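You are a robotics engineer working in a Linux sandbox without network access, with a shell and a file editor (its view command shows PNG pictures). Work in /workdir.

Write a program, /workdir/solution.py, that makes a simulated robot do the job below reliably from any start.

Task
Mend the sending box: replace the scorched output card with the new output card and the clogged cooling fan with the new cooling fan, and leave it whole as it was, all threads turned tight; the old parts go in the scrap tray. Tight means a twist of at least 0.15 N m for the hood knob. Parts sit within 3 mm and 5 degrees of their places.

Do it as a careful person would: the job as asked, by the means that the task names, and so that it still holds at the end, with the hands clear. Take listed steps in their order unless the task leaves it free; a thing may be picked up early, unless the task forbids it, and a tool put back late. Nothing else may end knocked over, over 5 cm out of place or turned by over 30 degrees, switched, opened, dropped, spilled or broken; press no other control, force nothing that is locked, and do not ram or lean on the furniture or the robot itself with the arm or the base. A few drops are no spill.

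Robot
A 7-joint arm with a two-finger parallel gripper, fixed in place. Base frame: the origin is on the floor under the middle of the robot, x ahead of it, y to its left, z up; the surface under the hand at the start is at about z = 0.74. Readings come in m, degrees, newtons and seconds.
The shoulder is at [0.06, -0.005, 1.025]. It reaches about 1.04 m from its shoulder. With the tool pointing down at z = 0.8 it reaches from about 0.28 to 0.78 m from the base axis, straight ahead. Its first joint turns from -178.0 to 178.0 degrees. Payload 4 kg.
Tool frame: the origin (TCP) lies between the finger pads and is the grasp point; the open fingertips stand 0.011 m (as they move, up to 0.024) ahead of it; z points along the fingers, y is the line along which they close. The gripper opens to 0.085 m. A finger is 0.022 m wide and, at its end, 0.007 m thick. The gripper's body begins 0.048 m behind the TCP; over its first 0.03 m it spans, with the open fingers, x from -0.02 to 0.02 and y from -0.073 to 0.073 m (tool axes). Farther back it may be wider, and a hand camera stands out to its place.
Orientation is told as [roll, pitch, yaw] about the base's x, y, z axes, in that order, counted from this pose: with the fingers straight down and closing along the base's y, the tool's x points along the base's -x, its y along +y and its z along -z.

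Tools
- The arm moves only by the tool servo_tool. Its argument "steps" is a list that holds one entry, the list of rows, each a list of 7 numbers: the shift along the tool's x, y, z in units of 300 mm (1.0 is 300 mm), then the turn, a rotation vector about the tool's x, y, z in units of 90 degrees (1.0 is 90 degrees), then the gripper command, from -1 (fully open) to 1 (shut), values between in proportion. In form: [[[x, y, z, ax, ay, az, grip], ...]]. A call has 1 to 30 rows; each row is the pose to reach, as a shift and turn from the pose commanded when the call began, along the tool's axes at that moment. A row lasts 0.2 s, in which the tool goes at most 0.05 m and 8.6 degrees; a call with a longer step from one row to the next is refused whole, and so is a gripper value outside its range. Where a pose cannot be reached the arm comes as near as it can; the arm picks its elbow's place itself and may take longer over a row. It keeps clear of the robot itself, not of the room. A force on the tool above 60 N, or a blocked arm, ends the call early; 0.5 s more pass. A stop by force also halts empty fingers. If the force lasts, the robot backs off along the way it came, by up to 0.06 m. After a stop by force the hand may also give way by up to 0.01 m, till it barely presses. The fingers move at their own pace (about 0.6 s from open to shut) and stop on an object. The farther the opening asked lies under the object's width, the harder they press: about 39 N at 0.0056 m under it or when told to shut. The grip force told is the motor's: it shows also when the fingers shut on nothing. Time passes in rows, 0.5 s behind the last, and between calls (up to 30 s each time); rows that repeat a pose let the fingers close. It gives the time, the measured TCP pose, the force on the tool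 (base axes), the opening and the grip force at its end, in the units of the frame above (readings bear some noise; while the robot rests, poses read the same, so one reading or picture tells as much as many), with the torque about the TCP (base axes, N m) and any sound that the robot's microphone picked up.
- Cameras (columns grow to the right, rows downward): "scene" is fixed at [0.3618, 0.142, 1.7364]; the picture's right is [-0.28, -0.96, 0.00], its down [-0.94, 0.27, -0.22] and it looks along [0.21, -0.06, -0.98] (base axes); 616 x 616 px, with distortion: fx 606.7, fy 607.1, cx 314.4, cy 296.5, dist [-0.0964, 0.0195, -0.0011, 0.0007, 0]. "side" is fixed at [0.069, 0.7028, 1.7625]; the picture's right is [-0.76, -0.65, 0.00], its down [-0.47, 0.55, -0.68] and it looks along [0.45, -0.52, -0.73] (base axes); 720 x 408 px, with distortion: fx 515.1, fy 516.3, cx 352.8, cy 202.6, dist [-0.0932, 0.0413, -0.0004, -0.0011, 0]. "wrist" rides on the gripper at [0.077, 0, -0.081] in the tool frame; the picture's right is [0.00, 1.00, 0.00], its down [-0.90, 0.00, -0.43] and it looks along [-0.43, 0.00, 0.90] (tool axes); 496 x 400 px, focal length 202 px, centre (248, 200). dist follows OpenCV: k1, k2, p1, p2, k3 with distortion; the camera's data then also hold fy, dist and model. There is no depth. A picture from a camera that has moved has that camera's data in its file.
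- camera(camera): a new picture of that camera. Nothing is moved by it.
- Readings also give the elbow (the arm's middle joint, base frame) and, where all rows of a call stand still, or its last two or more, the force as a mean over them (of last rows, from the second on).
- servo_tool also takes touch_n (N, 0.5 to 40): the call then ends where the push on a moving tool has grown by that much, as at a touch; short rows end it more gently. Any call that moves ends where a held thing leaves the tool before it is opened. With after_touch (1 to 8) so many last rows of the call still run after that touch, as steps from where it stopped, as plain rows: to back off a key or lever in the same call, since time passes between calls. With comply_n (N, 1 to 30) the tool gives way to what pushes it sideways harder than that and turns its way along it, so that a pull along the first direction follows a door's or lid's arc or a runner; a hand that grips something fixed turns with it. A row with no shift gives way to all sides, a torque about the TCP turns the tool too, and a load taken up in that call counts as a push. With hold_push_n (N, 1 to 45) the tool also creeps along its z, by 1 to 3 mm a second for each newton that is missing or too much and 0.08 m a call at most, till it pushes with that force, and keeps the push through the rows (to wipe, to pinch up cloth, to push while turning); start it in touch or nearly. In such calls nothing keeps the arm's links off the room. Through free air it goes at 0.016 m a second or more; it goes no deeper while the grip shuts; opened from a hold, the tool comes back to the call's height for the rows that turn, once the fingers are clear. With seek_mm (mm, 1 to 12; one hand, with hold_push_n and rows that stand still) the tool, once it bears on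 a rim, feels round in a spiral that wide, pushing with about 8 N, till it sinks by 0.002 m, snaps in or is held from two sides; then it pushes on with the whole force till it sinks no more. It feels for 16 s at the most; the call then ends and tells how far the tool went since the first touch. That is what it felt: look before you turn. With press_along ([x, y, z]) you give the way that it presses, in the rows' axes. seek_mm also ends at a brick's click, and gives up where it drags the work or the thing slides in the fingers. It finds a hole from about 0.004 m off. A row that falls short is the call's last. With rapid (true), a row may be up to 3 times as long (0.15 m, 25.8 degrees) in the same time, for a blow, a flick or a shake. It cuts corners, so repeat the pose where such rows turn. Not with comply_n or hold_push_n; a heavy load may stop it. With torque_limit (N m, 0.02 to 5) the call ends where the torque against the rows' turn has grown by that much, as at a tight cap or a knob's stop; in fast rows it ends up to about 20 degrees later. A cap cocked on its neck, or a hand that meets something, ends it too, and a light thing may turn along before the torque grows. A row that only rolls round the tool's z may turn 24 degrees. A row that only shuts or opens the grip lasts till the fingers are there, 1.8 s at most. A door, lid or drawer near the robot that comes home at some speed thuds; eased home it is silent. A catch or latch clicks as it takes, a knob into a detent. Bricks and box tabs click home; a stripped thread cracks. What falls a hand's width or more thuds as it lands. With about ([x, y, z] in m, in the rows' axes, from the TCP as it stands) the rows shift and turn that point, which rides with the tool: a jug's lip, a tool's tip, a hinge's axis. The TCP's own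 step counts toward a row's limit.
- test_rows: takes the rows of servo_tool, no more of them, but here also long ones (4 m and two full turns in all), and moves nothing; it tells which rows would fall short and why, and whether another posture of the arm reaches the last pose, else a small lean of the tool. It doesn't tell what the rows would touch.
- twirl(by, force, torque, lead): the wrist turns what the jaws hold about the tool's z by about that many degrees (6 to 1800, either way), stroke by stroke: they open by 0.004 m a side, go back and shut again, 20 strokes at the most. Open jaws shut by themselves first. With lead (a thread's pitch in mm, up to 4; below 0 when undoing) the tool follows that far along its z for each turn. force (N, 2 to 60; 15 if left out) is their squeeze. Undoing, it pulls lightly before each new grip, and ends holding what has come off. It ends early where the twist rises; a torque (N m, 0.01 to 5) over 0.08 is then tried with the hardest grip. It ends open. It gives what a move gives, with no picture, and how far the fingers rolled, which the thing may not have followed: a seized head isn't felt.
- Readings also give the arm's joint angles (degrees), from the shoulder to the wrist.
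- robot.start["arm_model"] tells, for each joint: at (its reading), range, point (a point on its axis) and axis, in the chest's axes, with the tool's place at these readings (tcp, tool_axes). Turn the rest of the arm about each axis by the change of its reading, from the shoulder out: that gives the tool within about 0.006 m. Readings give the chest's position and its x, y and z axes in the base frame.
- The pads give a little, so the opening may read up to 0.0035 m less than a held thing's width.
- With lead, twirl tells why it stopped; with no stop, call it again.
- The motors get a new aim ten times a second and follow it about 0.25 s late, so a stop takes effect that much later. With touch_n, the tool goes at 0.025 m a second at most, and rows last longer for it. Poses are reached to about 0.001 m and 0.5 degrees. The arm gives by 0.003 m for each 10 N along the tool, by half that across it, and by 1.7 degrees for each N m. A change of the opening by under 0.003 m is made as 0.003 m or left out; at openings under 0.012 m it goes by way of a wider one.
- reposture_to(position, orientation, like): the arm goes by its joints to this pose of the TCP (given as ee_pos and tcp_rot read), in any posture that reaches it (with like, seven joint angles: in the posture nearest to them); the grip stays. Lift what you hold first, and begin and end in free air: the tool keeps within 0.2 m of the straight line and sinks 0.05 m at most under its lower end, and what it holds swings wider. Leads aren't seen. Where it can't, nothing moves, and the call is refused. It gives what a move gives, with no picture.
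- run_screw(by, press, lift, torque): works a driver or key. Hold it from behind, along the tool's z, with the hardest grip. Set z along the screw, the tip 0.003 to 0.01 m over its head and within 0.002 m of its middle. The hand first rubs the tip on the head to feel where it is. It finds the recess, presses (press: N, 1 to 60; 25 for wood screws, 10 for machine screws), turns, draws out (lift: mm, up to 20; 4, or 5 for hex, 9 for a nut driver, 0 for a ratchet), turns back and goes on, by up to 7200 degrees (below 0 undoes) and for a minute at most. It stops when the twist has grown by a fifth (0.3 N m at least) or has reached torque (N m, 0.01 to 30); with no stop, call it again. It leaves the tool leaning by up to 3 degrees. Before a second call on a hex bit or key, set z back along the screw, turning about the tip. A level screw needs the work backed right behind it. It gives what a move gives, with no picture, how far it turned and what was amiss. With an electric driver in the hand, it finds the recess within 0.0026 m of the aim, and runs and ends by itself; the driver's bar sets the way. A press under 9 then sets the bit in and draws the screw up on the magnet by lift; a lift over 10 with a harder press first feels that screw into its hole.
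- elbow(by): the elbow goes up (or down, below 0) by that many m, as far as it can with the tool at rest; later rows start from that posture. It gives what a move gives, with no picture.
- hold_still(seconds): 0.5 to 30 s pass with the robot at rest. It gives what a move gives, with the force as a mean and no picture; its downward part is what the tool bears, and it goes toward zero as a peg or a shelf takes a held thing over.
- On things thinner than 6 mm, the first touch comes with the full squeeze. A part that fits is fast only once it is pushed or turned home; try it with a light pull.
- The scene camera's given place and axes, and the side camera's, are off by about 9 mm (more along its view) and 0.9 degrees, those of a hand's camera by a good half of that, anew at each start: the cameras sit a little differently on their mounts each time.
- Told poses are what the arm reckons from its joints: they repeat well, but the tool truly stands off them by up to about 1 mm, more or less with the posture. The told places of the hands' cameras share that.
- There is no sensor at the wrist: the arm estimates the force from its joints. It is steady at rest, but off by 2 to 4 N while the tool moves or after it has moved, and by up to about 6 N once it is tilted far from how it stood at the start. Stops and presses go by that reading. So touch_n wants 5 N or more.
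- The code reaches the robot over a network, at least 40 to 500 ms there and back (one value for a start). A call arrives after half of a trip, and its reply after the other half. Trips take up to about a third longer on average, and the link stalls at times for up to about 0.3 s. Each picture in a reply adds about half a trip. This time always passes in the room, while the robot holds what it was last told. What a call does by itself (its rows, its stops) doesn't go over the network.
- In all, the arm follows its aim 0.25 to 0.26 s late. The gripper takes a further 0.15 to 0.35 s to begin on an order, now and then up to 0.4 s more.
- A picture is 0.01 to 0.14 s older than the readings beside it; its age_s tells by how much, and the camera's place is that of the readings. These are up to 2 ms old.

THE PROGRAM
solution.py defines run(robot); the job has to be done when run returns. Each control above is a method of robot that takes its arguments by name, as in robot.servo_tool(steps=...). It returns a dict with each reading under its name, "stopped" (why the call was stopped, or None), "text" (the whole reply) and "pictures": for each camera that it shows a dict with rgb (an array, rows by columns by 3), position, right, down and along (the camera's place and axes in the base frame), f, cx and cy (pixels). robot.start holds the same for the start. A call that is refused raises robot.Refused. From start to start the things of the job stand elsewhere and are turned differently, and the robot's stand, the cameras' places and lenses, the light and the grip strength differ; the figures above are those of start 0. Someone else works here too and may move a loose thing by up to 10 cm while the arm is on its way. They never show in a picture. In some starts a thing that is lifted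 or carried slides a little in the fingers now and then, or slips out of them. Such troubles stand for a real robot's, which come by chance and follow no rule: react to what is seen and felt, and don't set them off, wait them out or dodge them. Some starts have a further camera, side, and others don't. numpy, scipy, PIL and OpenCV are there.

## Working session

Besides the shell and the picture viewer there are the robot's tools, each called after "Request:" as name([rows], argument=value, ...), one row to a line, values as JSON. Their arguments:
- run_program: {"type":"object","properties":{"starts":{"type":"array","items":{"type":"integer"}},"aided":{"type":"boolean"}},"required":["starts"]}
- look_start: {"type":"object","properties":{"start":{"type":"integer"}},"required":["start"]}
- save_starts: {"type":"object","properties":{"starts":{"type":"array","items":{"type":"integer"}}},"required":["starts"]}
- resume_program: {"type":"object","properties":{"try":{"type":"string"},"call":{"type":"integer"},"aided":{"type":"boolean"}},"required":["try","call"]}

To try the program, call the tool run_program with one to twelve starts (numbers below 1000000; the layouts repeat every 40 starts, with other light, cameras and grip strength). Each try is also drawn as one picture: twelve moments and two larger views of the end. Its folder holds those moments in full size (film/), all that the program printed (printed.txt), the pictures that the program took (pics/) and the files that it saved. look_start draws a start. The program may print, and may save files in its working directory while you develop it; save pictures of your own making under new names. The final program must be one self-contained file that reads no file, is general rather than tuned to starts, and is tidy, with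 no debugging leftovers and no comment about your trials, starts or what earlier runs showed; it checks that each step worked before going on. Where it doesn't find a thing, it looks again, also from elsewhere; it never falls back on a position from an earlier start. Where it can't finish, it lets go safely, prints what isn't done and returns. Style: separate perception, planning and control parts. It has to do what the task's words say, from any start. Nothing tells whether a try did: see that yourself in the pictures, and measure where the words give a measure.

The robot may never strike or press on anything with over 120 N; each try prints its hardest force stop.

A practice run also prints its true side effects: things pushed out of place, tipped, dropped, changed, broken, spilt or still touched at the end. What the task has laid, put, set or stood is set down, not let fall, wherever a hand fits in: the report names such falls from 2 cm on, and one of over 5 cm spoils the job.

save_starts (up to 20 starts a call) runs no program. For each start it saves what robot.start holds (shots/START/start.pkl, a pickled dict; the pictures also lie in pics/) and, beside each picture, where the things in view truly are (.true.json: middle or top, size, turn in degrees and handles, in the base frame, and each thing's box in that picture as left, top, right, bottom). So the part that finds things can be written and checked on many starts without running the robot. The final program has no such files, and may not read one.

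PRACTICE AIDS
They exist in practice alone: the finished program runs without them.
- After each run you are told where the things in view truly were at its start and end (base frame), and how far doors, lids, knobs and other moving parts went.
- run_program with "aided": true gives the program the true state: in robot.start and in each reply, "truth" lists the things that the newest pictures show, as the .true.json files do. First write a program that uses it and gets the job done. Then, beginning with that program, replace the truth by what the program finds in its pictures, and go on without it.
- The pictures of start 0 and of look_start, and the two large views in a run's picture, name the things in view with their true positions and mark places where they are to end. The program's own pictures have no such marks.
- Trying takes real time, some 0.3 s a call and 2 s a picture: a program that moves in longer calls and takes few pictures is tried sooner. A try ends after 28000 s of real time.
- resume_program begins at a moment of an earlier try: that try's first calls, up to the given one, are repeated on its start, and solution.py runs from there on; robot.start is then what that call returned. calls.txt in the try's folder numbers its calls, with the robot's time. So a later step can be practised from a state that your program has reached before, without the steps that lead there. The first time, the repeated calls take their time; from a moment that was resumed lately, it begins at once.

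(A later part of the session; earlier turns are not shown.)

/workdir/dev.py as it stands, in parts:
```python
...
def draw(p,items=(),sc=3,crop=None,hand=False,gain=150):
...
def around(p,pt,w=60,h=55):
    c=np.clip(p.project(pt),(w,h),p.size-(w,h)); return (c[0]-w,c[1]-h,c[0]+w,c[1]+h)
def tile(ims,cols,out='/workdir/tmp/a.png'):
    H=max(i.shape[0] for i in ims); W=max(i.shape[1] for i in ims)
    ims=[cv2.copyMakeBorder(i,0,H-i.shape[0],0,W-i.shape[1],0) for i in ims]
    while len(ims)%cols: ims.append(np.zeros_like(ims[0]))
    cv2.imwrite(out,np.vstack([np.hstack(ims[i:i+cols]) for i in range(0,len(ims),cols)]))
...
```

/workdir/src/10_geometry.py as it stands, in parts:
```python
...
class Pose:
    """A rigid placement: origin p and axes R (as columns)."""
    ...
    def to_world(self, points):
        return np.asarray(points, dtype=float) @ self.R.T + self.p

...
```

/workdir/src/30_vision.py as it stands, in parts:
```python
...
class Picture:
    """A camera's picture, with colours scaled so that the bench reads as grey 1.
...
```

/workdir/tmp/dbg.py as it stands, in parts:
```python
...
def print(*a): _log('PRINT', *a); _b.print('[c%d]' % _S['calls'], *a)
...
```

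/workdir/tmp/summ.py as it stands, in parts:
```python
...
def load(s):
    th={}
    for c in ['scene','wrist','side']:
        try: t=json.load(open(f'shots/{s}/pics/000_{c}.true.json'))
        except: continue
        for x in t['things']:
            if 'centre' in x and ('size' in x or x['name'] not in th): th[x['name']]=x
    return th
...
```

```bash
cd /workdir && cat src/60_job.py; cat tmp/dbg.py; cat dev.py; cat build.sh; cat tmp/lg.sh
```

```text
# ======================================================================
# The job
# ======================================================================

class Job:
    """The steps of the repair. Each begins with an empty hand and may be begun again after a Trouble."""

    TIGHT = 0.3     # N m
    ATTEMPTS = 6

    def __init__(self, robot):
        self.robot, self.arm, self.reach, self.bench = robot, Arm(robot), Reach(robot.start), Bench()
        self.hand = Hand(self.arm, self.reach, self.bench)
        self.lookout = Lookout(self.hand)
        self.slot = None        # the seat of the scorched card
        bench = self.bench
        self.steps = [("find the box", lambda: self.lookout.discover_box(sorted(robot.start["pictures"]))),
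                      ("find the tray and the spare parts", self.find_parts),
                      ("take off the hood knob", self.take_off_knob),
                      ("take off the hood", self.take_off_hood),
                      ("tell the scorched card from the sound one", self.inspect_inside),
                      ("put the scorched card in the scrap tray", lambda: self.scrap(bench.old_card)),
                      ("fit the new card", lambda: self.fit_part(bench.new_card, self.slot, self.push_card_home)),
                      ("put the clogged fan in the scrap tray", lambda: self.scrap(bench.old_fan)),
                      ("fit the new fan", lambda: self.fit_part(bench.new_fan, FAN_SOCKET, self.sink_fan)),
                      ("put the hood back", self.fit_hood),
                      ("screw the hood knob on tight", self.fit_knob)]

    def work(self):
        while self.steps:
            self.persist(*self.steps[0])
            self.steps.pop(0)

    def persist(self, name, step):
        for _ in range(self.ATTEMPTS):
            try:
                self.empty_hand()
                self.hand.unwind()
                return step()
            except Trouble as trouble:
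                print(f"{name}: {trouble}")
                if isinstance(trouble, Dropped):
                    self.hand.note_drop()
        raise GiveUp(f"could not {name}")

    def finish(self):
        """Set down what is still held and draw the hand clear."""
        self.persist("draw the hand clear", lambda: self.hand.go(self.arm.aim.at_height(self.bench.level + 0.28)))

    # ---- taking things and putting them by

    def free_spots(self, thing):
        """Free places for a thing: the hood in front of the tray, others in front of the box."""
        bench, front = self.bench, self.bench.front
        wish = front.to_world((-0.13, -0.02, 0))
        if thing is bench.hood:
            wish = bench.under(bench.tray.pose).p - 0.16 * front.R[:, 0]
        spots = free_spots(bench, self.reach, thing, self.lookout.survey, wish)
        if not spots:
            raise GiveUp(f"there is no free place for the {thing.name}")
        return spots

    def parking(self, thing, spots=4):
        yaws = np.arange(0, 360, 180 if thing is self.bench.hood else 45)
        return lays_on(thing, self.free_spots(thing)[:spots], self.bench.front.yaw + yaws)

    def park(self, goals):
        """Set the held thing down on the bench."""
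        goal = self.hand.choose(goals)
        if not self.hand.lower(goal):
            self.bench.blocked.append(goal.p)
            raise Trouble(f"the place for the {self.hand.thing.name} is not free")
        self.hand.let_go()

    def empty_hand(self, goals=None):
        """Set down what is held, at one of the goals or parking places if the grip allows, and free the fingers."""
        hand = self.hand
        if hand.thing:
            goals = goals or self.parking(hand.thing)
            if hand.best_of(goals):
                return self.park(goals)
            hand.lower_as_held(self.free_spots(hand.thing)[0][1])
        if hand.grip:
            hand.let_go()

    def reach_for(self, thing, move):
        """Bring the open fingers round a thing, with a last look on the way."""
        thing.pose = move.pose
        self.hand.go((move.pose @ move.grip.tool).ahead(-APPROACH), move.grip.opening)
        if not self.lookout.confirm(thing):
            raise Trouble(f"the {thing.name} or something near it is no longer where it was")
        self.hand.close_in(thing, move.grip)

    def take(self, thing, move):
        self.reach_for(thing, move)
        self.hand.close_on(thing, thing.pose)
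        self.hand.lift(0.028, 0.003)

    def pick_up(self, thing, goals, firmly=False):
        """Take a thing just seen such that it can go to one of the goals, setting it down on the way if need be."""
        bench, reach = self.bench, self.reach
        for _ in range(4):
            move = plan_move(bench, reach, thing, thing.pose, goals, firmly)
            if move:
                return self.take(thing, move)
            stations = rate_stations(bench, reach, thing, self.parking(thing, spots=1), goals, firmly)
            move = plan_move(bench, reach, thing, thing.pose, stations) or plan_rescue(bench, reach, thing)
            if move is None:
                break
            self.take(thing, move)
            if not firmly and self.hand.best_of(goals):
                return
            self.empty_hand(stations)
            self.lookout.find(thing)
        raise Trouble(f"there is no way to grip the {thing.name}")

    def put_aside(self, thing):
        """See to it that a thing stands free on the bench."""
        self.lookout.locate(thing)
        if thing in self.bench.seats or not self.bench.stands_free(thing):
            self.pick_up(thing, self.parking(thing))
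            self.park(self.parking(thing))

    # ---- opening the box

    def find_parts(self):
        self.lookout.take_stock()
        for thing in (self.bench.tray, self.bench.new_card, self.bench.new_fan):
            if thing.pose is None:
                self.lookout.find(thing)

    def take_off_knob(self):
        hand, arm, bench, knob = self.hand, self.arm, self.bench, self.bench.knob
        if knob not in bench.seats:
            return self.put_aside(knob)
        if not self.lookout.confirm(knob):
            self.lookout.find_box()
        move = plan_move(bench, self.reach, knob, knob.pose, [(0, knob.pose)], firmly=True)
        if move is None:
            raise GiveUp("the hood knob is out of reach")
        self.reach_for(knob, move)
        for _ in range(8):
            arm.twirl(by=-1800, lead=-1.0)
            if arm.stopped:
                break
        if "still held" not in arm.stopped:
            if "nothing" in arm.stopped:
                bench.lose(knob, knob.pose)
            raise Trouble("the knob has not come off into the fingers: " + arm.stopped)
        hand.close_on(knob, arm.pose @ move.grip.tool.inverse())
        hand.lift(0.025)
        self.park(self.parking(knob))

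    def take_off_hood(self):
        self.put_aside(self.bench.hood)

    def inspect_inside(self):
        bench = self.bench
        pictures = self.lookout.look_from(view_poses(self.reach, bench.box.pose.to_world((0.03, 0, 0)), (-25, 25), 0.15))
        sighting = likeliest(search(BOX, pictures, disc(bench.box.pose.p, 0.12, BOX.grain),
                                    guesses=[bench.box.pose @ Pose(R=turned) for turned in HALF_TURNS]))
        if not believable(sighting):
            raise Trouble("the open box is not to be seen")
        if sighting.pose.gap(bench.box.pose)[1] > 90:
            bench.hood.pose = bench.hood.pose @ Pose(R=about_z(180))
        bench.place_box(bench.under(sighting.pose))
        blueness = [card_blueness(pictures, bench.box.pose @ slot) for slot in CARD_SLOTS]
        if not abs(blueness[0] - blueness[1]) > 0.2:
            raise Trouble("the two cards look alike")
        self.slot, other = (CARD_SLOTS[i] for i in np.argsort(blueness))
        for thing, seat in ((bench.old_card, self.slot), (bench.sound_card, other), (bench.old_fan, FAN_SOCKET)):
            bench.seat(thing, seat)

    # ---- swapping the parts

    def scrap(self, thing):
        hand, lookout, bench = self.hand, self.lookout, self.bench
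        lookout.locate(thing)
        if bench.in_tray(thing.pose.p):
            return
        self.pick_up(thing, tray_places(bench, thing))
        hand.go(hand.tool_for(hand.choose(tray_places(bench, thing))), clear=True)
        if not lookout.confirm(bench.tray):
            lookout.find(bench.tray)
        if not hand.lower(hand.choose(tray_places(bench, thing))):
            lookout.find(bench.tray)
            raise Trouble(f"the {thing.name} did not come down on the tray's floor")
        hand.let_go()
        lookout.find(thing)
        if not bench.in_tray(thing.pose.p):
            raise Trouble(f"the {thing.name} has not stayed in the tray")

    def seat_goals(self, seat, turns):
        return [(0, self.bench.box.pose @ seat @ Pose(R=turned)) for turned in turns]

    def fetch(self, thing, seat, turns):
        """Take a thing for fitting. Returns its seat, turned as suits the grip."""
        self.lookout.find(thing)
        self.pick_up(thing, self.seat_goals(seat, turns), firmly=True)
        return self.bench.box.pose.inverse() @ self.hand.choose(self.seat_goals(seat, turns))

    def over(self, seat, height):
        """The tool's pose that holds the thing so high over a seat."""
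        return self.hand.tool_for((self.bench.box.pose @ seat).raised(height))

    def height_over(self, seat):
        return self.hand.height_over(self.bench.box.pose @ seat)

    def hover(self, seat, height):
        """Bring the held thing over its seat and measure the box from there. Returns the picture."""
        for _ in range(2):
            if self.arm.aim.gap(self.over(seat, height))[0] < 0.04:
                self.hand.slide(self.over(seat, height), 0.006)
            else:
                self.hand.go(self.over(seat, height))
            picture = self.arm.look()
            if self.lookout.measure_box([picture]):
                return picture
            self.lookout.find_box()
        raise Trouble("the box does not show well from over it")

    def fit_part(self, thing, seat, insert):
        hand, lookout = self.hand, self.lookout
        seat = self.fetch(thing, seat, HALF_TURNS)
        for attempt in range(4):
            if attempt or not lookout.check_grip(self.hover(seat, 0.045)):
                lookout.measure_grip(self.free_spots(thing)[0][1])
                hand.choose(self.seat_goals(seat, [UPRIGHT]))
            self.hover(seat, 0.02)
            hand.slide(self.over(seat, 0.017), 0.004)
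            if insert(seat):
                hand.let_go()
                self.bench.seat(thing, seat)
                return lookout.check_seated(thing)
            print(f"The {thing.name} did not go in.")
            hand.lift(0.025, 0.003)
        raise Trouble(f"the {thing.name} does not go in with this grip")

    def push_card_home(self, seat):
        arm = self.arm
        arm.feel(self.over(seat, -0.004), 0.001)
        if self.height_over(seat) > 0.0065 and self.hand.grip.width < 0.01:
            arm.seek(push=20)
        return arm.heard("snap") or self.height_over(seat) < 0.011 and arm.press(40, "snap")

    def sink_fan(self, seat):
        self.arm.feel(self.over(seat, -0.008))
        if self.height_over(seat) > 0.005:
            self.arm.seek(push=8)
        return self.height_over(seat) < 0.005

    # ---- closing the box

    def fit_hood(self):
        hand, arm, bench = self.hand, self.arm, self.bench
        if bench.hood.pose is not None:
            self.lookout.find_box()
        seat = self.fetch(bench.hood, HOOD_SEAT, [UPRIGHT])
        hand.go(self.over(seat, 0.105))
        for _ in range(2):
            self.lookout.check_grip(arm.look(), widely=True)
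            hand.slide(self.over(seat, 0.105), 0.01)
            arm.feel(self.over(seat, -0.006), 0.004, force=8)
            if 0.003 < self.height_over(seat) < 0.03:
                arm.seek(push=10)
            if abs(self.height_over(seat)) < 0.003:
                hand.let_go()
                bench.seat(bench.hood, seat)
                return self.lookout.check_seated(bench.hood)
            hand.lift(0.105 - self.height_over(seat), 0.008)
        raise Trouble("the hood did not go down over the post")

    def start_knob(self, seat):
        """Slide the held knob onto the post. A touch on the hood's bar tells how high it sits in the fingers."""
        hand, arm = self.hand, self.arm
        beside = seat.shifted(vec(0, 0.032, 0))
        hand.slide(self.over(beside, 0.022), 0.008)
        if not arm.feel(self.over(beside, -0.008), 0.001, force=5):
            return False
        hand.held = arm.pose.inverse() @ (arm.pose @ hand.held).raised(-self.height_over(seat))
        hand.slide(self.over(beside, 0.016), 0.004)
        self.lookout.check_grip(self.hover(seat, 0.016))
        hand.slide(self.over(seat, 0.014), 0.004)
        arm.feel(self.over(seat, 0.0), 0.001, force=5)
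        if self.height_over(seat) > 0.0068:
            arm.seek(push=8)
        return 0.003 < self.height_over(seat) < 0.007

    def fit_knob(self):
        hand, arm, bench, knob = self.hand, self.arm, self.bench, self.bench.knob
        if knob in bench.seats:
            self.take_off_knob()
        seat = self.fetch(knob, KNOB_SEAT, KNOB.turns[::3])
        self.hover(seat, 0.03)
        if not self.start_knob(seat):
            hand.lift(0.02)
            raise Trouble("the knob did not slide onto the post")
        hand.thing, tight = None, 0
        bench.seat(knob, seat)
        for _ in range(8):
            arm.twirl(by=1800, lead=1.0, torque=self.TIGHT)
            tight += "rose to the torque" in arm.stopped
            if tight == 2 or "nothing" in arm.stopped:
                break
        hand.let_go()
        if self.lookout.check_seated(knob) > 0.002 or not tight:
            raise Trouble("the knob is not down tight")


def run(robot):
    job = Job(robot)
    try:
        job.work()
    except (GiveUp, robot.Refused) as reason:
        print(f"Giving up: {reason}. Not done: " + "; ".join(name for name, _ in job.steps) + ".")
    else:
        print("The box is mended.")
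    try:
        job.finish()
    except (GiveUp, robot.Refused) as reason:
        print(f"Giving up: {reason}.")


# ---------------- debug footer (development only) ----------------
import pickle as _pickle, builtins as _b, time as _time, traceback as _tb, sys as _sys
_f = open('log.txt', 'a')
np.set_printoptions(precision=2, suppress=True, linewidth=200)
def _log(*a): _b.print(*a, file=_f, flush=True)
def print(*a): _log('PRINT', *a); _b.print('[c%d]' % _S['calls'], *a)
_S = {'calls': 0, 'pics': 0, 'job': None, 'truth': None}
def _where():
    f = _sys._getframe(2); names = []
    while f and f.f_code.co_name not in ('work', 'run', '_run'):
        if f.f_code.co_name not in ('follow', 'travel', 'slide', 'persist', '<lambda>', '<listcomp>', 'call', 'wrapped', 'look'): names.append(f.f_code.co_name)
        f = f.f_back
    return '>'.join(names[::-1])
class _Proxy:
    def __init__(s, r): s._r = r; s.start = dict(r.start); s.Refused = r.Refused
    def __getattr__(s, name):
        fn = getattr(s._r, name)
        def call(**kw):
            o = fn(**kw); _S['calls'] += 1
            if o.get('truth'): _S['truth'] = o['truth']
            if name == 'camera':
                _S['pics'] += 1
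                _log('c%d PIC %d %s' % (_S['calls'], _S['pics'], _where()))
            elif 'ee_pos' in o:
                extra = [l for l in o['text'].split('\n') if not l.startswith(('chest', 'elbow', 'joint', 'time_s', 'ee_pos', 'tcp_rot', 'ft_force', 'torque', 'width', 'grip_force', 'mean force'))]
                q = o['joint angles']; extra = [l.replace('the force on the tool changed by as much as was asked', 'TOUCH').split('; the commanded')[0] for l in extra]
                _log('c%d t%.0f' % (_S['calls'], o['time_s']), _where(), o['ee_pos'], o['tcp_rot'], 'F', o['ft_force'], 'w', o['width'], o['grip_force'], 'q', q[2], q[5], q[6], ' | '.join(extra)[:170])
            return o
        return call
def _P(p): return 'None' if p is None else '%s y%.1f t%.1f' % ((p.p * 1e3).round(1), p.yaw, p.tilt)
def _wrap(name, show):
    fn = globals()[name]
    def wrapped(*a, **k):
        t = _time.time(); r = fn(*a, **k)
        if not (name == 'plan_move' and _sys._getframe(1).f_code.co_name in ('rate_stations', '<listcomp>')): _log('   ', name, show(r, *a), '%.1fs' % (_time.time() - t))
        return r
    globals()[name] = wrapped
def _kind(k): return [n for n, v in globals().items() if v is k and n.isupper()][0]
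def _show_s(r, k, *a):
    r = likeliest(r); return _kind(k) + (' None' if r is None else ' %s score %.2f supp %.2f' % (_P(r.pose), r.score, r.support))
_wrap('search', _show_s)
_wrap('calibrate', lambda r, *a: '%s supp %.2f' % (r[1].x, r[1].support))
_wrap('pose_in_hand', lambda r, k, p, h, *a: '%s %s moved %s rot %s supp %.2f n %d spread %s' % (_kind(k), (r.pose.p * 1e3).round(1), (r.pose.p - h.p) * 1e3, rotvec(r.pose.R @ h.R.T), r.support, r.count, r.spread[[0, 2, 4]]))
_wrap('plan_move', lambda r, b, re, t, *a: t.name + (' None' if r is None else ' w %.0f/%.0f dislike %.0f yaw %.0f lean %s' % (r.grip.width*1e3, r.grip.opening*1e3, r.dislike, *yaw_and_lean(r.pose @ r.grip.tool))))
_wrap('plan_rescue', lambda r, b, re, t, *a: t.name + (' None' if r is None else ' w %.0f/%.0f dislike %.0f yaw %.0f lean %s' % (r.grip.width*1e3, r.grip.opening*1e3, r.dislike, *yaw_and_lean(r.pose @ r.grip.tool))))
_wrap('search_tumbled', _show_s)
_ho = Hand.height_over
def _height_over(self, pose):
    r = _ho(self, pose); s = (r and round(r * 1e3, 1), _S['calls'])
    if s != _S.get('ho'): _log('    height_over', s[0], 'off', pose.to_local((self.arm.pose @ self.held).p)[:2] * 1e3)
    _S['ho'] = s; return r
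Hand.height_over = _height_over
_wrap('bench_edge', lambda r, p, c, *a: 'None' if r is None else '%.0f at %.3f' % (heading(r[0]), r[1] - r[0] @ c))
_wrap('card_blueness', lambda r, *a: '%.2f' % r)
_fit_pose = fit_pose
def fit_pose(*a, **k):
    r = _fit_pose(*a, **k); who = _sys._getframe(1).f_code.co_name
    if who == 'sighting': who = _sys._getframe(2).f_code.co_name
    if who == 'review' and (r.count < 40 or r.support > .5): return r
    if who not in ('search', 'search_tumbled', '<listcomp>', '<genexpr>') or _sys._getframe(2).f_code.co_name == 'confirm': _log('    fit', who, _P(r.pose), 'x', r.x, 'supp %.2f n %d' % (r.support, r.count))
    return r
_pic_init = Picture.__init__
def _picture_init(self, data, tool=None, mount=None, opening=None):
    _pic_init(self, data, tool, mount, opening); t = lambda p: p and (p.p, p.R); self._data = dict(data)
    _pickle.dump({'data': dict(data), 'tool': t(tool), 'mount': t(mount), 'opening': opening, 'truth': _S['truth']}, open('p%03d.pkl' % _S['pics'], 'wb'))
Picture.__init__ = _picture_init
_init = Job.__init__
def _job_init(self, robot): _S['job'] = self; _init(self, robot)
Job.__init__ = _job_init
def _t(p): return p and (p.p, p.R)
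def _state(job):
    b, h = job.bench, job.hand; N = {id(v): k for k, v in vars(b).items() if isinstance(v, Thing)}
    return dict(start=job.robot.start, mount=_t(job.arm.mount), level=b.level, front=_t(b.front), edges=b.edges, steps=len(job.steps), opening=job.arm.opening,
                poses={k: _t(getattr(b, k).pose) for k in N.values()}, seats={N[id(t)]: _t(p) for t, p in b.seats.items()},
                slot=job.slot and CARD_SLOTS.index(job.slot), overview=[(p._data, _t(p.tool), p.opening) for p in job.lookout.survey])
def _restore(job, s, now):
    b = job.bench; P = lambda t: t and Pose(*t)
    job.arm.mount, b.level, b.front, b.edges, job.arm.opening = P(s['mount']), s['level'], P(s['front']), s['edges'], s['opening']
    for k, t in s['poses'].items(): getattr(b, k).pose = P(t)
    b.seats = {getattr(b, k): P(t) for k, t in s['seats'].items()}
    job.slot = None if s['slot'] is None else CARD_SLOTS[s['slot']]
    job.lookout.survey = [Picture(d, P(t), job.arm.mount, o) for d, t, o in s['overview']]
    if b.tray.pose: job.lookout.views[b.tray] = (Sighting(b.tray.pose, TRAY.rests[0].shape, RESTING, 1, 1), job.lookout.survey)
    job.steps = job.steps[-s['steps']:]
    if 'ee_pos' not in now: now = job.robot.hold_still(seconds=0.5)
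    job.arm._read(now); job.arm._forget_aim()
class _Steps(list):
    def pop(s, i):
        r = list.pop(s, i); _log('=== done', r[0], 'c%d' % _S['calls'])
        _pickle.dump(_state(_S['job']), open('state_c%d.pkl' % _S['calls'], 'wb')); return r
_RESUME = None; _HOOK = None
_work = Job.work
def _job_work(self):
    if _RESUME: _restore(self, _S['state'], _S['now'])
    self.steps = _Steps(self.steps)
    if _HOOK: return _HOOK(self)
    _work(self)
Job.work = _job_work
_run = run
def run(robot):
    proxy = _Proxy(robot)
    if _RESUME:
        _S['state'] = _pickle.load(open(_RESUME, 'rb')); _S['now'] = robot.start; proxy.start = _S['state']['start']
    try: _run(proxy)
    except Exception: _log(_tb.format_exc()); _b.print(_tb.format_exc()[-700:])
import glob,pickle,json,sys,os,time
for f in sorted(glob.glob('/workdir/src/*.py')): exec(compile(open(f).read(),f,'exec'))
def loadold(f,mount=CAMERA_MOUNT):
    s=pickle.load(open(f,'rb')); cam='scene' if 'dist' in s['pic'] else 'wrist'
    p=Picture(s['pic']) if cam=='scene' else Picture(s['pic'],Pose(s['p'],told_eye(s['pic']).R@CAMERA_MOUNT.R.T),mount,s['width']); p.truth=s.get('truth'); p.name='/'.join(f.split('/')[-2:])[:-4]
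    return p
def load012(s):
    c=pickle.load(open('/workdir/tmp/cal.pkl','rb'))[s]; m=CAMERA_MOUNT@Pose(c[0][:3]/1e3,turn(c[0][3:]))
    return {os.path.basename(f)[:-4]:loadold(f,m) for f in sorted(glob.glob(f'/workdir/runs/012_start{s}/*.pkl'))},Pose(*c[1:])
def loadrun(d):
    """pictures saved by the debug footer: n -> Picture (with the mount that was in use)"""
    P={}
    for f in sorted(glob.glob(f'/workdir/runs/{d}/p[0-9]*.pkl')):
        s=pickle.load(open(f,'rb')); p=Picture(s['data'],s['tool'] and Pose(*s['tool']),s['mount'] and Pose(*s['mount']),s['opening']); p.truth=s['truth']; p.name=d+'/'+os.path.basename(f)[:-4]; P[int(os.path.basename(f)[1:4])]=p
    return P
def tr(p,name,near=None):
    c=[x for x in p.truth if x['name']==name and 'centre' in x]
    if near is not None and c: return min(c,key=lambda x:np.linalg.norm(x['centre']-near))
    return c[0] if c else None
def draw(p,items=(),sc=3,crop=None,hand=False,gain=150):
    im=np.clip(p.rgb[:,:,::-1]*gain,0,255).astype(np.uint8)
    im=cv2.resize(im,None,fx=sc,fy=sc,interpolation=cv2.INTER_CUBIC)
    for shape,pose in items:
        pts,px,n,f=outline_points(p,shape,pose)
        if len(px):
            off,st=edge_offsets(p,px,n,f,2)
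            for q,o,s in zip(px,off,st): cv2.circle(im,tuple(np.round(((q+0.5)*sc-0.5)*16).astype(int)),14,(0,255,0) if abs(o)<1 and s>0.025 else (0,0,255),-1,cv2.LINE_AA,4)
    if hand:
        for part in hand_shape(p.opening)[1:]:
            E=p.project(p.tool.to_world(part.points))[part.ends][part.rim(p.tool.to_local(p.eye.p))]
            for u,v in E: cv2.line(im,tuple(((u+.5)*sc).astype(int)),tuple(((v+.5)*sc).astype(int)),(255,255,0),1)
    if crop is not None: x0,y0,x1,y1=crop; im=im[int(y0*sc):int(y1*sc),int(x0*sc):int(x1*sc)]
    im=np.ascontiguousarray(im); cv2.putText(im,getattr(p,'name',''),(4,14),0,0.45,(0,255,255),1)
    return im
def around(p,pt,w=60,h=55):
    c=np.clip(p.project(pt),(w,h),p.size-(w,h)); return (c[0]-w,c[1]-h,c[0]+w,c[1]+h)
def tile(ims,cols,out='/workdir/tmp/a.png'):
    H=max(i.shape[0] for i in ims); W=max(i.shape[1] for i in ims)
    ims=[cv2.copyMakeBorder(i,0,H-i.shape[0],0,W-i.shape[1],0) for i in ims]
    while len(ims)%cols: ims.append(np.zeros_like(ims[0]))
    cv2.imwrite(out,np.vstack([np.hstack(ims[i:i+cols]) for i in range(0,len(ims),cols)]))
np.set_printoptions(precision=3,suppress=True,linewidth=160)
def loadstate(f):
    s=pickle.load(open('/workdir/runs/'+f,'rb')); b=Bench(); P=lambda t: t and Pose(*t)
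    b.level,b.front,b.edges=s['level'],P(s['front']),s['edges']
    for k,t in s['poses'].items(): getattr(b,k).pose=P(t)
    b.seats={getattr(b,k):P(t) for k,t in s['seats'].items()}
    return b,Reach(s['start']),[Picture(d,P(t),P(s['mount']),o) for d,t,o in s['overview']]
def laststate(d,c):
    fs=[(int(f.split('_c')[-1][:-4]),f) for f in glob.glob(f'/workdir/runs/{d}/state_c*.pkl')]
    return loadstate(max(x for x in fs if x[0]<=c)[1].split('runs/')[1])
#!/bin/sh
# ./build.sh [dbg [extra files]] -> solution.py
cd /workdir; cat src/*.py > solution.py
if [ "$1" = dbg ]; then shift; cat tmp/dbg.py "$@" >> solution.py; fi
python3 -m py_compile solution.py && wc -l solution.py
#!/bin/sh
# tmp/lg.sh rundir from to : log lines between call numbers
awk -v a=$2 -v b=$3 '/^c[0-9]+ /{n=substr($1,2)+0} n>=a && n<=b' /workdir/runs/$1/log.txt | grep -v "look_from>go\|PIC.*look_from" | sed 's/ q [-0-9. ]* \([a-z]\)/ \1/; s/ q [-0-9. ]*$//' | cut -c1-${4:-200}
```

```bash
cd /workdir && ls tmp/*.py | tr '\n' ' '; echo; grep -h "pose_in_hand" runs/0{26,27,33}_*/log.txt | grep FAN | cut -c1-150; 
```

```text
tmp/ba.py tmp/crop.py tmp/dbg.py tmp/e1.py tmp/ed.py tmp/exp.py tmp/garm.py tmp/gather.py tmp/held.py tmp/mont.py tmp/mont2.py tmp/pk.py tmp/r.py tmp/summ.py tmp/t.py tmp/t1.py tmp/t2.py tmp/t3.py tmp/t4.py tmp/t5.py tmp/t6.py tmp/t7.py tmp/t8.py tmp/t9.py tmp/t_drop.py tmp/t_drop2.py tmp/tile.py tmp/v1.py tmp/v2.py tmp/x_at.py tmp/x_card.py tmp/x_common.py tmp/x_drop.py tmp/x_fan.py tmp/x_inject.py tmp/x_knob.py tmp/x_lose.py 
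    pose_in_hand NEW_FAN [ 7.7 -0.3 20.5] moved [ 0.15 -0.29 -0.02] rot [-0.03 -0.08  0.15] supp 0.97 n 86 spread [0.18 0.12 1.06] 0.0s
    pose_in_hand NEW_FAN [-0.   0.1 23.4] moved [ 0.19  0.06 -0.03] rot [ 0.08  0.08 -0.09] supp 0.78 n 40 spread [0.34 0.53 0.97] 0.0s
    pose_in_hand NEW_FAN [-0.1  0.1 22.7] moved [ 0.1   0.11 -0.28] rot [-0.13  0.25  0.1 ] supp 0.83 n 46 spread [0.35 0.44 0.77] 0.0s
    pose_in_hand NEW_FAN [-0.1  0.1 23.3] moved [-0.01  0.07  0.05] rot [ 0.13 -0.18 -0.15] supp 0.81 n 43 spread [0.33 0.52 0.96] 0.0s
    pose_in_hand NEW_FAN [-0.2  0.  23.3] moved [-0.4   0.03 -0.09] rot [ 0.1  -0.07 -0.09] supp 0.74 n 42 spread [0.29 0.52 0.92] 0.0s
    pose_in_hand NEW_FAN [-0.2 -0.  22.8] moved [-0.45 -0.04 -0.22] rot [ 0.3   0.09 -0.25] supp 0.84 n 44 spread [0.3  0.43 0.69] 0.0s
    pose_in_hand NEW_FAN [-0.3  0.2 23.6] moved [-0.54  0.18  0.11] rot [ 0.02 -0.87 -0.05] supp 0.81 n 43 spread [0.31 0.51 0.94] 0.0s
    pose_in_hand NEW_FAN [-0.4 -0.  22.5] moved [-0.08 -0.01 -0.2 ] rot [-0.13  0.03  0.12] supp 0.77 n 47 spread [0.35 0.43 0.74] 0.0s
    pose_in_hand NEW_FAN [-0.1  0.1 22.8] moved [-0.4   0.15 -0.3 ] rot [ 0.08 -0.08 -0.08] supp 0.96 n 46 spread [0.28 0.42 0.7 ] 0.0s
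    pose_in_hand NEW_FAN [-0.1  0.3 22.8] moved [-0.34  0.28 -0.34] rot [ 0.09  0.21 -0.14] supp 0.93 n 44 spread [0.31 0.44 0.7 ] 0.0s
    pose_in_hand NEW_FAN [-4.2 -0.1 22.4] moved [-0.16 -0.14  0.05] rot [ 0.01 -0.01  0.01] supp 1.00 n 34 spread [0.38 0.58 0.64] 0.0s
    pose_in_hand NEW_FAN [-0.1 -0.1 22.7] moved [-0.45 -0.1  -0.49] rot [ 0.17  0.21 -0.13] supp 0.72 n 47 spread [0.35 0.45 0.81] 0.0s
    pose_in_hand NEW_FAN [-1.   0.1 23.2] moved [-0.44  0.12 -0.13] rot [ 0.03  0.1  -0.03] supp 1.00 n 49 spread [0.27 0.42 0.96] 0.0s
    pose_in_hand NEW_FAN [-4.8 -0.  21.9] moved [ 0.8  -0.04  0.15] rot [-0.    1.01  0.01] supp 1.00 n 35 spread [0.43 0.57 0.38] 0.0s
    pose_in_hand NEW_FAN [-0.2  0.  23.6] moved [-0.27  0.03  0.05] rot [ 0.16  0.15 -0.22] supp 0.78 n 45 spread [0.25 0.39 0.64] 0.0s
    pose_in_hand NEW_FAN [-5.  -0.2 22. ] moved [-0.53 -0.22 -0.13] rot [ 0.16  0.19 -0.07] supp 0.84 n 37 spread [0.39 0.56 0.66] 0.1s
    pose_in_hand NEW_FAN [-0.5  0.1 23.2] moved [-0.65  0.06 -0.12] rot [-0.01 -0.29 -0.  ] supp 0.72 n 43 spread [0.33 0.51 0.97] 0.0s
    pose_in_hand NEW_FAN [-2.1  0.  22.8] moved [-0.06  0.02 -0.31] rot [ 0.05  0.33 -0.05] supp 0.77 n 48 spread [0.27 0.38 0.57] 0.0s
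    pose_in_hand NEW_FAN [-0.9 -0.1 23.2] moved [-0.42 -0.08 -0.1 ] rot [ 0.19 -0.23 -0.16] supp 0.73 n 44 spread [0.32 0.51 0.95] 0.1s
    pose_in_hand NEW_FAN [-0.2 -0.1 22.6] moved [-0.42 -0.05 -0.42] rot [-0.08  0.42  0.1 ] supp 0.74 n 46 spread [0.34 0.45 0.72] 0.0s
    pose_in_hand NEW_FAN [ 0.7  0.1 23.4] moved [0.56 0.06 0.66] rot [-0.01 -0.98 -0.01] supp 0.38 n 40 spread [0.35 0.53 0.99] 0.1s
    pose_in_hand NEW_FAN [ 0.4  0.1 28.9] moved [0.29 0.06 6.15] rot [-0.06 -0.54  0.02] supp 1.00 n 63 spread [0.32 0.42 0.35] 0.2s
    pose_in_hand NEW_FAN [-0.1 -0.1 22.9] moved [-0.12 -0.14 -0.2 ] rot [ 0.16  0.29 -0.12] supp 0.84 n 44 spread [0.3  0.51 0.94] 0.0s
    pose_in_hand NEW_FAN [-0.5  0.1 24. ] moved [-0.4   0.14  0.25] rot [ 0.03 -0.56 -0.04] supp 0.72 n 47 spread [0.27 0.44 0.95] 0.0s
    pose_in_hand NEW_FAN [ 0.7 -0.1 23.6] moved [ 0.5  -0.08  0.41] rot [ 0.02 -1.06  0.  ] supp 0.43 n 42 spread [0.3  0.5  0.94] 0.0s
    pose_in_hand NEW_FAN [ 0.9  0.  32. ] moved [0.62 0.04 8.83] rot [  0.16 -13.58  -0.21] supp 0.91 n 55 spread [0.61 0.85 0.37] 0.5s
    pose_in_hand NEW_FAN [-0.3  0.  22.8] moved [-0.14  0.01  0.02] rot [ 0.03 -0.41 -0.03] supp 0.37 n 43 spread [0.33 0.51 1.  ] 0.0s
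    pose_in_hand NEW_FAN [ 2.8 -0.  28.2] moved [ 2.95 -0.02  5.36] rot [  0.12 -14.85  -0.23] supp 0.95 n 57 spread [0.71 0.98 0.42] 0.7s
    pose_in_hand NEW_FAN [-0.2 -0.  23.4] moved [ 0.16 -0.    0.56] rot [ 0.01 -1.35 -0.01] supp 0.58 n 43 spread [0.29 0.43 0.75] 0.1s
    pose_in_hand NEW_FAN [ 2.7  0.  28.6] moved [3.08 0.01 5.68] rot [  0.01 -15.33  -0.05] supp 0.93 n 57 spread [0.74 1.02 0.42] 0.4s
    pose_in_hand NEW_FAN [ 0.   0.1 23.5] moved [0.01 0.07 0.22] rot [ 0.04 -0.31 -0.05] supp 0.88 n 50 spread [0.32 0.38 0.72] 0.0s
    pose_in_hand NEW_FAN [-0.   0.1 22.4] moved [0.1  0.13 0.1 ] rot [-0.1  -0.28  0.07] supp 0.90 n 40 spread [0.33 0.53 0.96] 0.0s
    pose_in_hand NEW_FAN [-2.5  0.  22.7] moved [-2.12  0.04 -0.34] rot [-0.1 -0.3  0.1] supp 0.87 n 46 spread [0.28 0.44 0.66] 0.0s
```

```bash
cd /workdir && grep -n "PRINT\|=== done" runs/033_start63/log.txt | cut -c1-170; n=$(grep -n "=== done put the clogged" runs/033_start63/log.txt | cut -d: -f1); tail -n +$n runs/033_start63/log.txt | grep -v "look_from>go" | cut -c1-230 | head -90
```

```text
17:=== done find the box c13
30:=== done find the tray and the spare parts c19
52:=== done take off the hood knob c36
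73:=== done take off the hood c52
81:=== done tell the scorched card from the sound one c56
110:=== done put the scorched card in the scrap tray c77
152:=== done fit the new card c108
191:=== done put the clogged fan in the scrap tray c137
228:PRINT fit the new fan: the new fan does not sit in its place
308:PRINT fit the new fan: the arm fell short of its goal
359:=== done fit the new fan c257
395:=== done put the hood back c283
439:=== done screw the hood knob on tight c314
440:PRINT The box is mended.
=== done put the clogged fan in the scrap tray c137
c139 PIC 41 fit_part>fetch>find>inspect>look_from
c141 PIC 42 fit_part>fetch>find>inspect>look_from
    search NEW_FAN [539.8 314.7 763.3] y43.1 t0.0 score 0.93 supp 1.00 0.9s
    plan_move new fan w 50/66 dislike 3 yaw 133 lean [ 0. -0.] 0.1s
c142 t582 fit_part>fetch>pick_up>take>reach_for>go [0.5388, 0.3146, 0.8305] [0.2, 0.0, 133.2] F [-0.5, -0.1, 0.9] w 0.0659 0.1 q 28.9 60.9 -62.6 
c143 PIC 43 fit_part>fetch>pick_up>take>reach_for>confirm
    fit <genexpr> [539.9 314.6 764.1] y-136.9 t0.0 x [ 0.1  -0.08  0.77 -0.01 -0.01 -0.01] supp 1.00 n 67
    fit <genexpr> [539.8 314.8 763.5] y-137.0 t0.0 x [-0.    0.07  0.23 -0.01 -0.01 -0.06] supp 1.00 n 175
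c144 t585 fit_part>fetch>pick_up>take>reach_for>close_in [0.5389, 0.3145, 0.816] [0.2, 0.0, 133.2] F [0.6, 0.3, 1.3] w 0.0659 0.0 q 28.4 59.1 -62.2 
c145 t587 fit_part>fetch>pick_up>take>reach_for>close_in>feel [0.5397, 0.315, 0.7865] [0.2, 0.0, 133.2] F [0.4, -0.1, 1.5] w 0.0659 0.1 q 27.3 55.8 -61.5 
c146 t589 fit_part>fetch>pick_up>take>reach_for>close_in>move [0.5397, 0.315, 0.7866] [0.2, 0.0, 133.2] F [0.4, -0.1, 1.6] w 0.0659 0.1 q 27.3 55.8 -61.5 
c147 t591 fit_part>fetch>pick_up>take>close_on>close_on>set_opening [0.5397, 0.315, 0.7867] [0.2, 0.0, 133.2] F [1.0, 0.4, 1.7] w 0.05 30.5 q 27.3 55.8 -61.5 
c148 t594 fit_part>fetch>pick_up>take>lift [0.5391, 0.3151, 0.8146] [0.2, 0.0, 133.2] F [-0.5, 0.8, 0.4] w 0.05 30.9 q 29.3 59.2 -61.6 
c149 t602 fit_part>hover>go [0.6741, 0.017, 0.8469] [0.3, 0.0, -89.9] F [-0.3, 0.6, 1.5] w 0.05 30.5 q -1.5 64.9 87.9 
c150 PIC 44 fit_part>hover
    fit measure_box [674.8  79.3 738.7] y0.2 t0.0 x [ 0.03 -0.31 -0.23  0.02 -0.03  0.01] supp 1.00 n 333
    pose_in_hand NEW_FAN [ 0.7 -0.1 23.6] moved [ 0.5  -0.08  0.41] rot [ 0.02 -1.06  0.  ] supp 0.43 n 42 spread [0.3  0.5  0.94] 0.0s
c151 t607 fit_part>measure_grip>go [0.5324, 0.1472, 0.8289] [-0.2, 0.0, -89.8] F [0.0, -1.5, 1.1] w 0.05 31.1 q -1.8 47.5 71.9 
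c152 PIC 45 fit_part>measure_grip
    pose_in_hand NEW_FAN [ 0.9  0.  32. ] moved [0.62 0.04 8.83] rot [  0.16 -13.58  -0.21] supp 0.91 n 55 spread [0.61 0.85 0.37] 0.5s
c153 t613 fit_part>hover>go [0.6746, 0.0086, 0.8294] [0.2, 13.6, -89.8] F [-0.3, -0.3, 0.2] w 0.05 30.5 q -7.3 63.8 99.0 
c154 PIC 46 fit_part>hover
    fit measure_box [674.9  79.8 738.8] y0.2 t0.0 x [ 0.11  0.48 -0.16 -0.05 -0.01 -0.01] supp 1.00 n 386
c155 t615 fit_part [0.6741, 0.0095, 0.8268] [0.2, 13.6, -89.8] F [1.1, 0.6, 0.2] w 0.05 31.0 q -7.4 63.4 99.0 
c156 t619 fit_part>sink_fan>feel [0.675, 0.0086, 0.8126] [0.3, 13.6, -89.9] F [-1.0, -0.4, 0.7] w 0.05 30.7 q -7.5 61.8 99.3 stopped in row 11: TOUCH
    height_over 2.8 off [ 0.05 -0.79]
c157 t620 fit_part>let_go>set_opening [0.6746, 0.0093, 0.8126] [0.3, 13.6, -89.9] F [-0.6, -0.2, 0.4] w 0.0659 0.0 q -7.5 61.7 99.3 
c158 t623 fit_part>let_go [0.6744, -0.0012, 0.8566] [0.3, 13.6, -89.9] F [-0.1, -0.4, 2.1] w 0.0659 0.1 q -7.8 67.3 99.0 
c160 PIC 47 fit_part>check_seated>find_box>look_from
c162 PIC 48 fit_part>check_seated>find_box>look_from
    fit measure_box [674.8  79.6 738.7] y0.2 t0.1 x [-0.11 -0.2  -0.26 -0.03 -0.06  0.04] supp 0.96 n 565
    fit check_seated [675.6  17.3 779.2] y0.4 t0.3 x [ 0.55 -0.24  0.3   0.03  0.26  0.13] supp 0.26 n 34
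PRINT fit the new fan: the new fan does not sit in its place
c164 PIC 49 fit_part>fetch>find>look_from
c166 PIC 50 fit_part>fetch>find>look_from
c168 PIC 51 fit_part>fetch>find>look_from
c170 PIC 52 fit_part>fetch>find>look_from
    fit measure_box [674.9  79.4 738.6] y0.2 t0.1 x [ 0.09 -0.1  -0.33 -0.13 -0.02 -0.03] supp 0.96 n 1154
    search NEW_FAN [676.9 -24.3 747. ] y86.4 t90.0 score 0.68 supp 0.64 6.4s
    search_tumbled NEW_FAN [675.9 -24.8 754.7] y-1.5 t68.7 score 0.68 supp 0.76 5.3s
c172 PIC 53 fit_part>fetch>find>inspect>look_from
c174 PIC 54 fit_part>fetch>find>inspect>look_from
    search NEW_FAN [679.8 -24.4 746.6] y85.8 t90.0 score 0.73 supp 0.43 0.6s
c176 PIC 55 fit_part>fetch>find>inspect>look_from
c178 PIC 56 fit_part>fetch>find>inspect>look_from
c180 PIC 57 fit_part>fetch>find>inspect>look_from
c182 PIC 58 fit_part>fetch>find>inspect>look_from
    search NEW_FAN [676.5 -23.5 748.5] y87.6 t90.0 score 0.70 supp 0.60 4.1s
    search_tumbled NEW_FAN [676.  -25.  754.5] y178.4 t110.9 score 0.73 supp 0.81 18.7s
    plan_move new fan None 0.1s
    plan_move new fan w 50/62 dislike 86 yaw 88 lean [-19.14   0.65] 1.9s
c183 t710 fit_part>fetch>pick_up>take>reach_for>go [0.677, -0.0008, 0.8153] [0.3, 19.0, 88.6] F [1.1, -0.1, 1.0] w 0.0619 0.0 q 41.4 66.8 -86.6 
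c184 PIC 59 fit_part>fetch>pick_up>take>reach_for>confirm
    fit <genexpr> [676.3 -24.9 755.3] y178.5 t69.0 x [0.28 0.14 0.76 0.12 0.1  0.06] supp 0.85 n 84
    fit <genexpr> [676.  -24.8 754.7] y178.4 t69.1 x [0.01 0.27 0.15 0.02 0.06 0.02] supp 0.82 n 566
c185 t713 fit_part>fetch>pick_up>take>reach_for>close_in [0.6769, -0.0053, 0.8018] [0.3, 18.9, 88.6] F [1.1, -0.1, 0.7] w 0.0619 0.1 q 41.0 65.1 -86.4 
c186 t716 fit_part>fetch>pick_up>take>reach_for>close_in>feel [0.676, -0.0153, 0.7728] [0.3, 19.0, 88.6] F [1.3, -1.8, -0.1] w 0.0619 0.1 q 40.2 61.7 -85.8 
c187 t717 fit_part>fetch>pick_up>take>reach_for>close_in>move [0.6762, -0.015, 0.7732] [0.3, 19.0, 88.6] F [1.3, -1.7, -0.1] w 0.0619 0.1 q 40.2 61.7 -85.8 
c188 t720 fit_part>fetch>pick_up>take>close_on>close_on>set_opening [0.6762, -0.015, 0.7733] [0.3, 19.0, 88.6] F [1.2, -1.7, -0.2] w 0.05 30.3 q 40.2 61.7 -85.9 
c189 t723 fit_part>fetch>pick_up>take>lift [0.6761, -0.0149, 0.8015] [0.3, 19.0, 88.6] F [2.1, -1.0, -0.4] w 0.05 31.0 q 40.8 64.4 -85.6 
c190 t730 fit_part>fetch>pick_up>empty_hand>park>lower>go [0.5838, 0.081, 0.8808] [29.9, 3.9, -111.8] F [0.4, 1.4, -0.8] w 0.05 30.6 q 14.6 15.2 18.1 
c191 t736 fit_part>fetch>pick_up>empty_hand>park>lower>go [0.5191, 0.1471, 0.8143] [-0.1, -50.3, -0.1] F [-2.6, 0.6, -0.2] w 0.05 30.7 q 76.6 -54.5 86.6 
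c192 t741 fit_part>fetch>pick_up>empty_hand>park>lower>feel [0.5188, 0.1474, 0.7827] [0.0, -50.2, -0.2] F [-0.7, 0.1, 0.9] w 0.05 30.8 q 72.4 -56.7 85.8 stopped in row 19: TOUCH
    height_over 3.0 off [0.08 0.14]
c193 t743 fit_part>fetch>pick_up>empty_hand>park>let_go>set_opening [0.5188, 0.1476, 0.7828] [-0.1, -50.2, -0.1] F [-0.2, 0.3, 0.3] w 0.0619 0.0 q 72.4 -56.6 85.7 
c194 t745 fit_part>fetch>pick_up>empty_hand>park>let_go [0.5022, 0.1622, 0.8116] [-0.1, -50.3, -0.1] F [1.3, -0.5, 1.0] w 0.0619 0.1 q 75.1 -51.1 85.7 
c196 PIC 60 fit_part>fetch>pick_up>find>inspect>look_from
c198 PIC 61 fit_part>fetch>pick_up>find>inspect>look_from
    search NEW_FAN [536.  147.8 763.9] y89.7 t0.0 score 0.98 supp 1.00 0.6s
    plan_move new fan w 50/66 dislike 2 yaw 180 lean [-0.  0.] 0.1s
c199 t760 fit_part>fetch>pick_up>take>reach_for>go [0.536, 0.1482, 0.8314] [0.1, 0.0, 179.8] F [-1.6, 0.1, 1.4] w 0.0659 0.0 q 86.9 -85.4 -144.9 
c200 PIC 62 fit_part>fetch>pick_up>take>reach_for>confirm
    fit <genexpr> [536.1 147.8 764.3] y89.6 t0.0 x [ 0.12  0.02  0.4  -0.   -0.01 -0.09] supp 1.00 n 67
    fit <genexpr> [536.  147.8 764.1] y89.7 t0.0 x [-0.    0.02  0.13 -0.01 -0.01 -0.03] supp 1.00 n 171
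c201 t762 fit_part>fetch>pick_up>take>reach_for>close_in [0.5357, 0.1482, 0.8171] [0.1, 0.0, 179.8] F [0.3, -0.1, 1.0] w 0.0659 0.0 q 85.7 -84.1 -144.5 
c202 t764 fit_part>fetch>pick_up>take>reach_for>close_in>feel [0.5361, 0.1485, 0.7867] [0.1, 0.0, 179.8] F [1.9, -1.3, 0.3] w 0.0659 0.0 q 83.8 -82.2 -143.4 
c203 t766 fit_part>fetch>pick_up>take>reach_for>close_in>move [0.5361, 0.1486, 0.7867] [0.1, 0.0, 179.9] F [2.2, -1.4, 1.1] w 0.0659 0.1 q 83.8 -82.2 -143.3 
c204 t768 fit_part>fetch>pick_up>take>close_on>close_on>set_opening [0.5362, 0.1484, 0.7869] [0.1, 0.0, 179.4] F [0.7, 0.4, 0.0] w 0.05 30.8 q 83.8 -82.2 -143.7 
c205 t772 fit_part>fetch>pick_up>take>lift [0.5358, 0.1486, 0.8153] [0.1, 0.0, 179.4] F [1.6, 0.6, -0.2] w 0.05 31.0 q 85.5 -83.9 -144.8 
c206 t777 fit_part>hover>go [0.6745, 0.0174, 0.8462] [0.3, 0.2, -90.0] F [-1.8, -1.5, 1.0] w 0.05 30.9 q 69.8 -83.5 -59.2 
c207 PIC 63 fit_part>hover
    fit measure_box [674.8  79.4 738.8] y0.2 t0.1 x [-0.15 -0.03 -0.13 -0.04 -0.07  0.01] supp 1.00 n 333
    pose_in_hand NEW_FAN [-0.3  0.  22.8] moved [-0.14  0.01  0.02] rot [ 0.03 -0.41 -0.03] supp 0.37 n 43 spread [0.33 0.51 1.  ] 0.0s
c208 t783 fit_part>measure_grip>go [0.5332, 0.1475, 0.8288] [0.0, 0.1, -90.0] F [-0.8, 0.3, 0.2] w 0.05 30.8 q 73.8 -73.4 -59.4 
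c209 PIC 64 fit_part>measure_grip
    pose_in_hand NEW_FAN [ 2.8 -0.  28.2] moved [ 2.95 -0.02  5.36] rot [  0.12 -14.85  -0.23] supp 0.95 n 57 spread [0.71 0.98 0.42] 0.7s
c210 t789 fit_part>hover>go [0.6748, 0.0072, 0.8249] [0.1, 15.1, -90.0] F [-1.8, -0.7, 1.3] w 0.05 31.1 q 62.1 -87.1 -51.1 
c211 PIC 65 fit_part>hover
    fit measure_box [675.   79.8 739. ] y0.2 t0.1 x [ 0.21  0.42  0.07 -0.04 -0.04 -0.  ] supp 1.00 n 384
```

```bash
cd /workdir && cat > tmp/t_hand.py <<'E'
exec(open('/workdir/dev.py').read())
import re
cases=[]
for d in sorted(glob.glob('/workdir/runs/0[23][0-9]_start*')):
    if int(d.split('/')[-1][:3])<26 or not os.path.exists(d+'/log.txt'): continue
    pic=None
    for l in open(d+'/log.txt'):
        m=re.match(r'c(\d+) PIC (\d+) (.*)',l)
        if m: c,pic,where=int(m[1]),int(m[2]),m[3]
        m=re.match(r'\s+pose_in_hand (\w+) \[(.*?)\] moved \[(.*?)\] rot \[(.*?)\] supp (\S+)',l)
        if m: cases.append((d.split('/')[-1],c,pic,where,m[1],*[np.array(m[i].split(),float) for i in (2,3,4)],float(m[5])))
pickle.dump(cases,open('/workdir/tmp/hand_cases.pkl','wb'))
for c in cases:
    if np.abs(c[6]).max()>1.5 or np.abs(c[7]).max()>3: print(*c)
s=pickle.load(open('/workdir/runs/033_start63/p045.pkl','rb')); print([t for t in s['truth'] if 'fan' in t['name']])
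E
./py tmp/t_hand.py
```

```text
033_start59 92 28 fit_part>measure_grip NEW_CARD [ 1.  -0.1 43.9] [ 0.86 -0.11 10.91] [-0.21 -0.11 -0.1 ] 1.0
033_start60 152 45 fit_part>measure_grip NEW_FAN [ 0.4  0.1 28.9] [0.29 0.06 6.15] [-0.06 -0.54  0.02] 1.0
033_start60 180 54 fit_hood HOOD [ 0.3  0.  97. ] [-0.59  0.05  4.43] [ 0.03 -0.05  0.16] 1.0
033_start63 152 45 fit_part>measure_grip NEW_FAN [ 0.9  0.  32. ] [0.62 0.04 8.83] [  0.16 -13.58  -0.21] 0.91
033_start63 209 64 fit_part>measure_grip NEW_FAN [ 2.8 -0.  28.2] [ 2.95 -0.02  5.36] [  0.12 -14.85  -0.23] 0.95
033_start63 245 75 fit_part>measure_grip NEW_FAN [ 2.7  0.  28.6] [3.08 0.01 5.68] [  0.01 -15.33  -0.05] 0.93
033_start66 137 40 fit_part>hover NEW_FAN [-2.5  0.  22.7] [-2.12  0.04 -0.34] [-0.1 -0.3  0.1] 0.87
033_start66 175 54 fit_hood HOOD [-2.2 -0.2 92.8] [-2.5  -0.16  0.14] [ 0.17 -0.24  0.03] 1.0
033_start66 202 61 fit_knob>start_knob>hover KNOB [-3.9  0.  18.4] [-4.25  0.01  0.03] [ 0.  0. -0.] 1.0
[{'name': 'cooling fan', 'centre': [0.532, 0.148, 0.807], 'size': [0.015, 0.05, 0.05], 'yaw': 90.0, 'tilt': 1, 'foot_top_z': [0.782, 0.833]}]
```

```bash
cd /workdir && cat > tmp/t.py <<'E'
exec(open('/workdir/dev.py').read())
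cases=[c for c in pickle.load(open('/workdir/tmp/hand_cases.pkl','rb')) if c[4]=='NEW_FAN']
ims=[]
for c in cases[::2]+[cases[21],cases[25]]:
    s=pickle.load(open(f'/workdir/runs/{c[0]}/p{c[2]:03d}.pkl','rb')); p=Picture(s['data'],Pose(*s['tool']),Pose(*s['mount']),s['opening']); p.name=f'{c[0][4:]} {c[2]} {c[8]}'
    ims.append(draw(p,[],2,around(p,p.tool.to_world((0,0,.02)),62,55),gain=190))
tile(ims,5)
E
./py tmp/t.py
```

```text
(no output)
```

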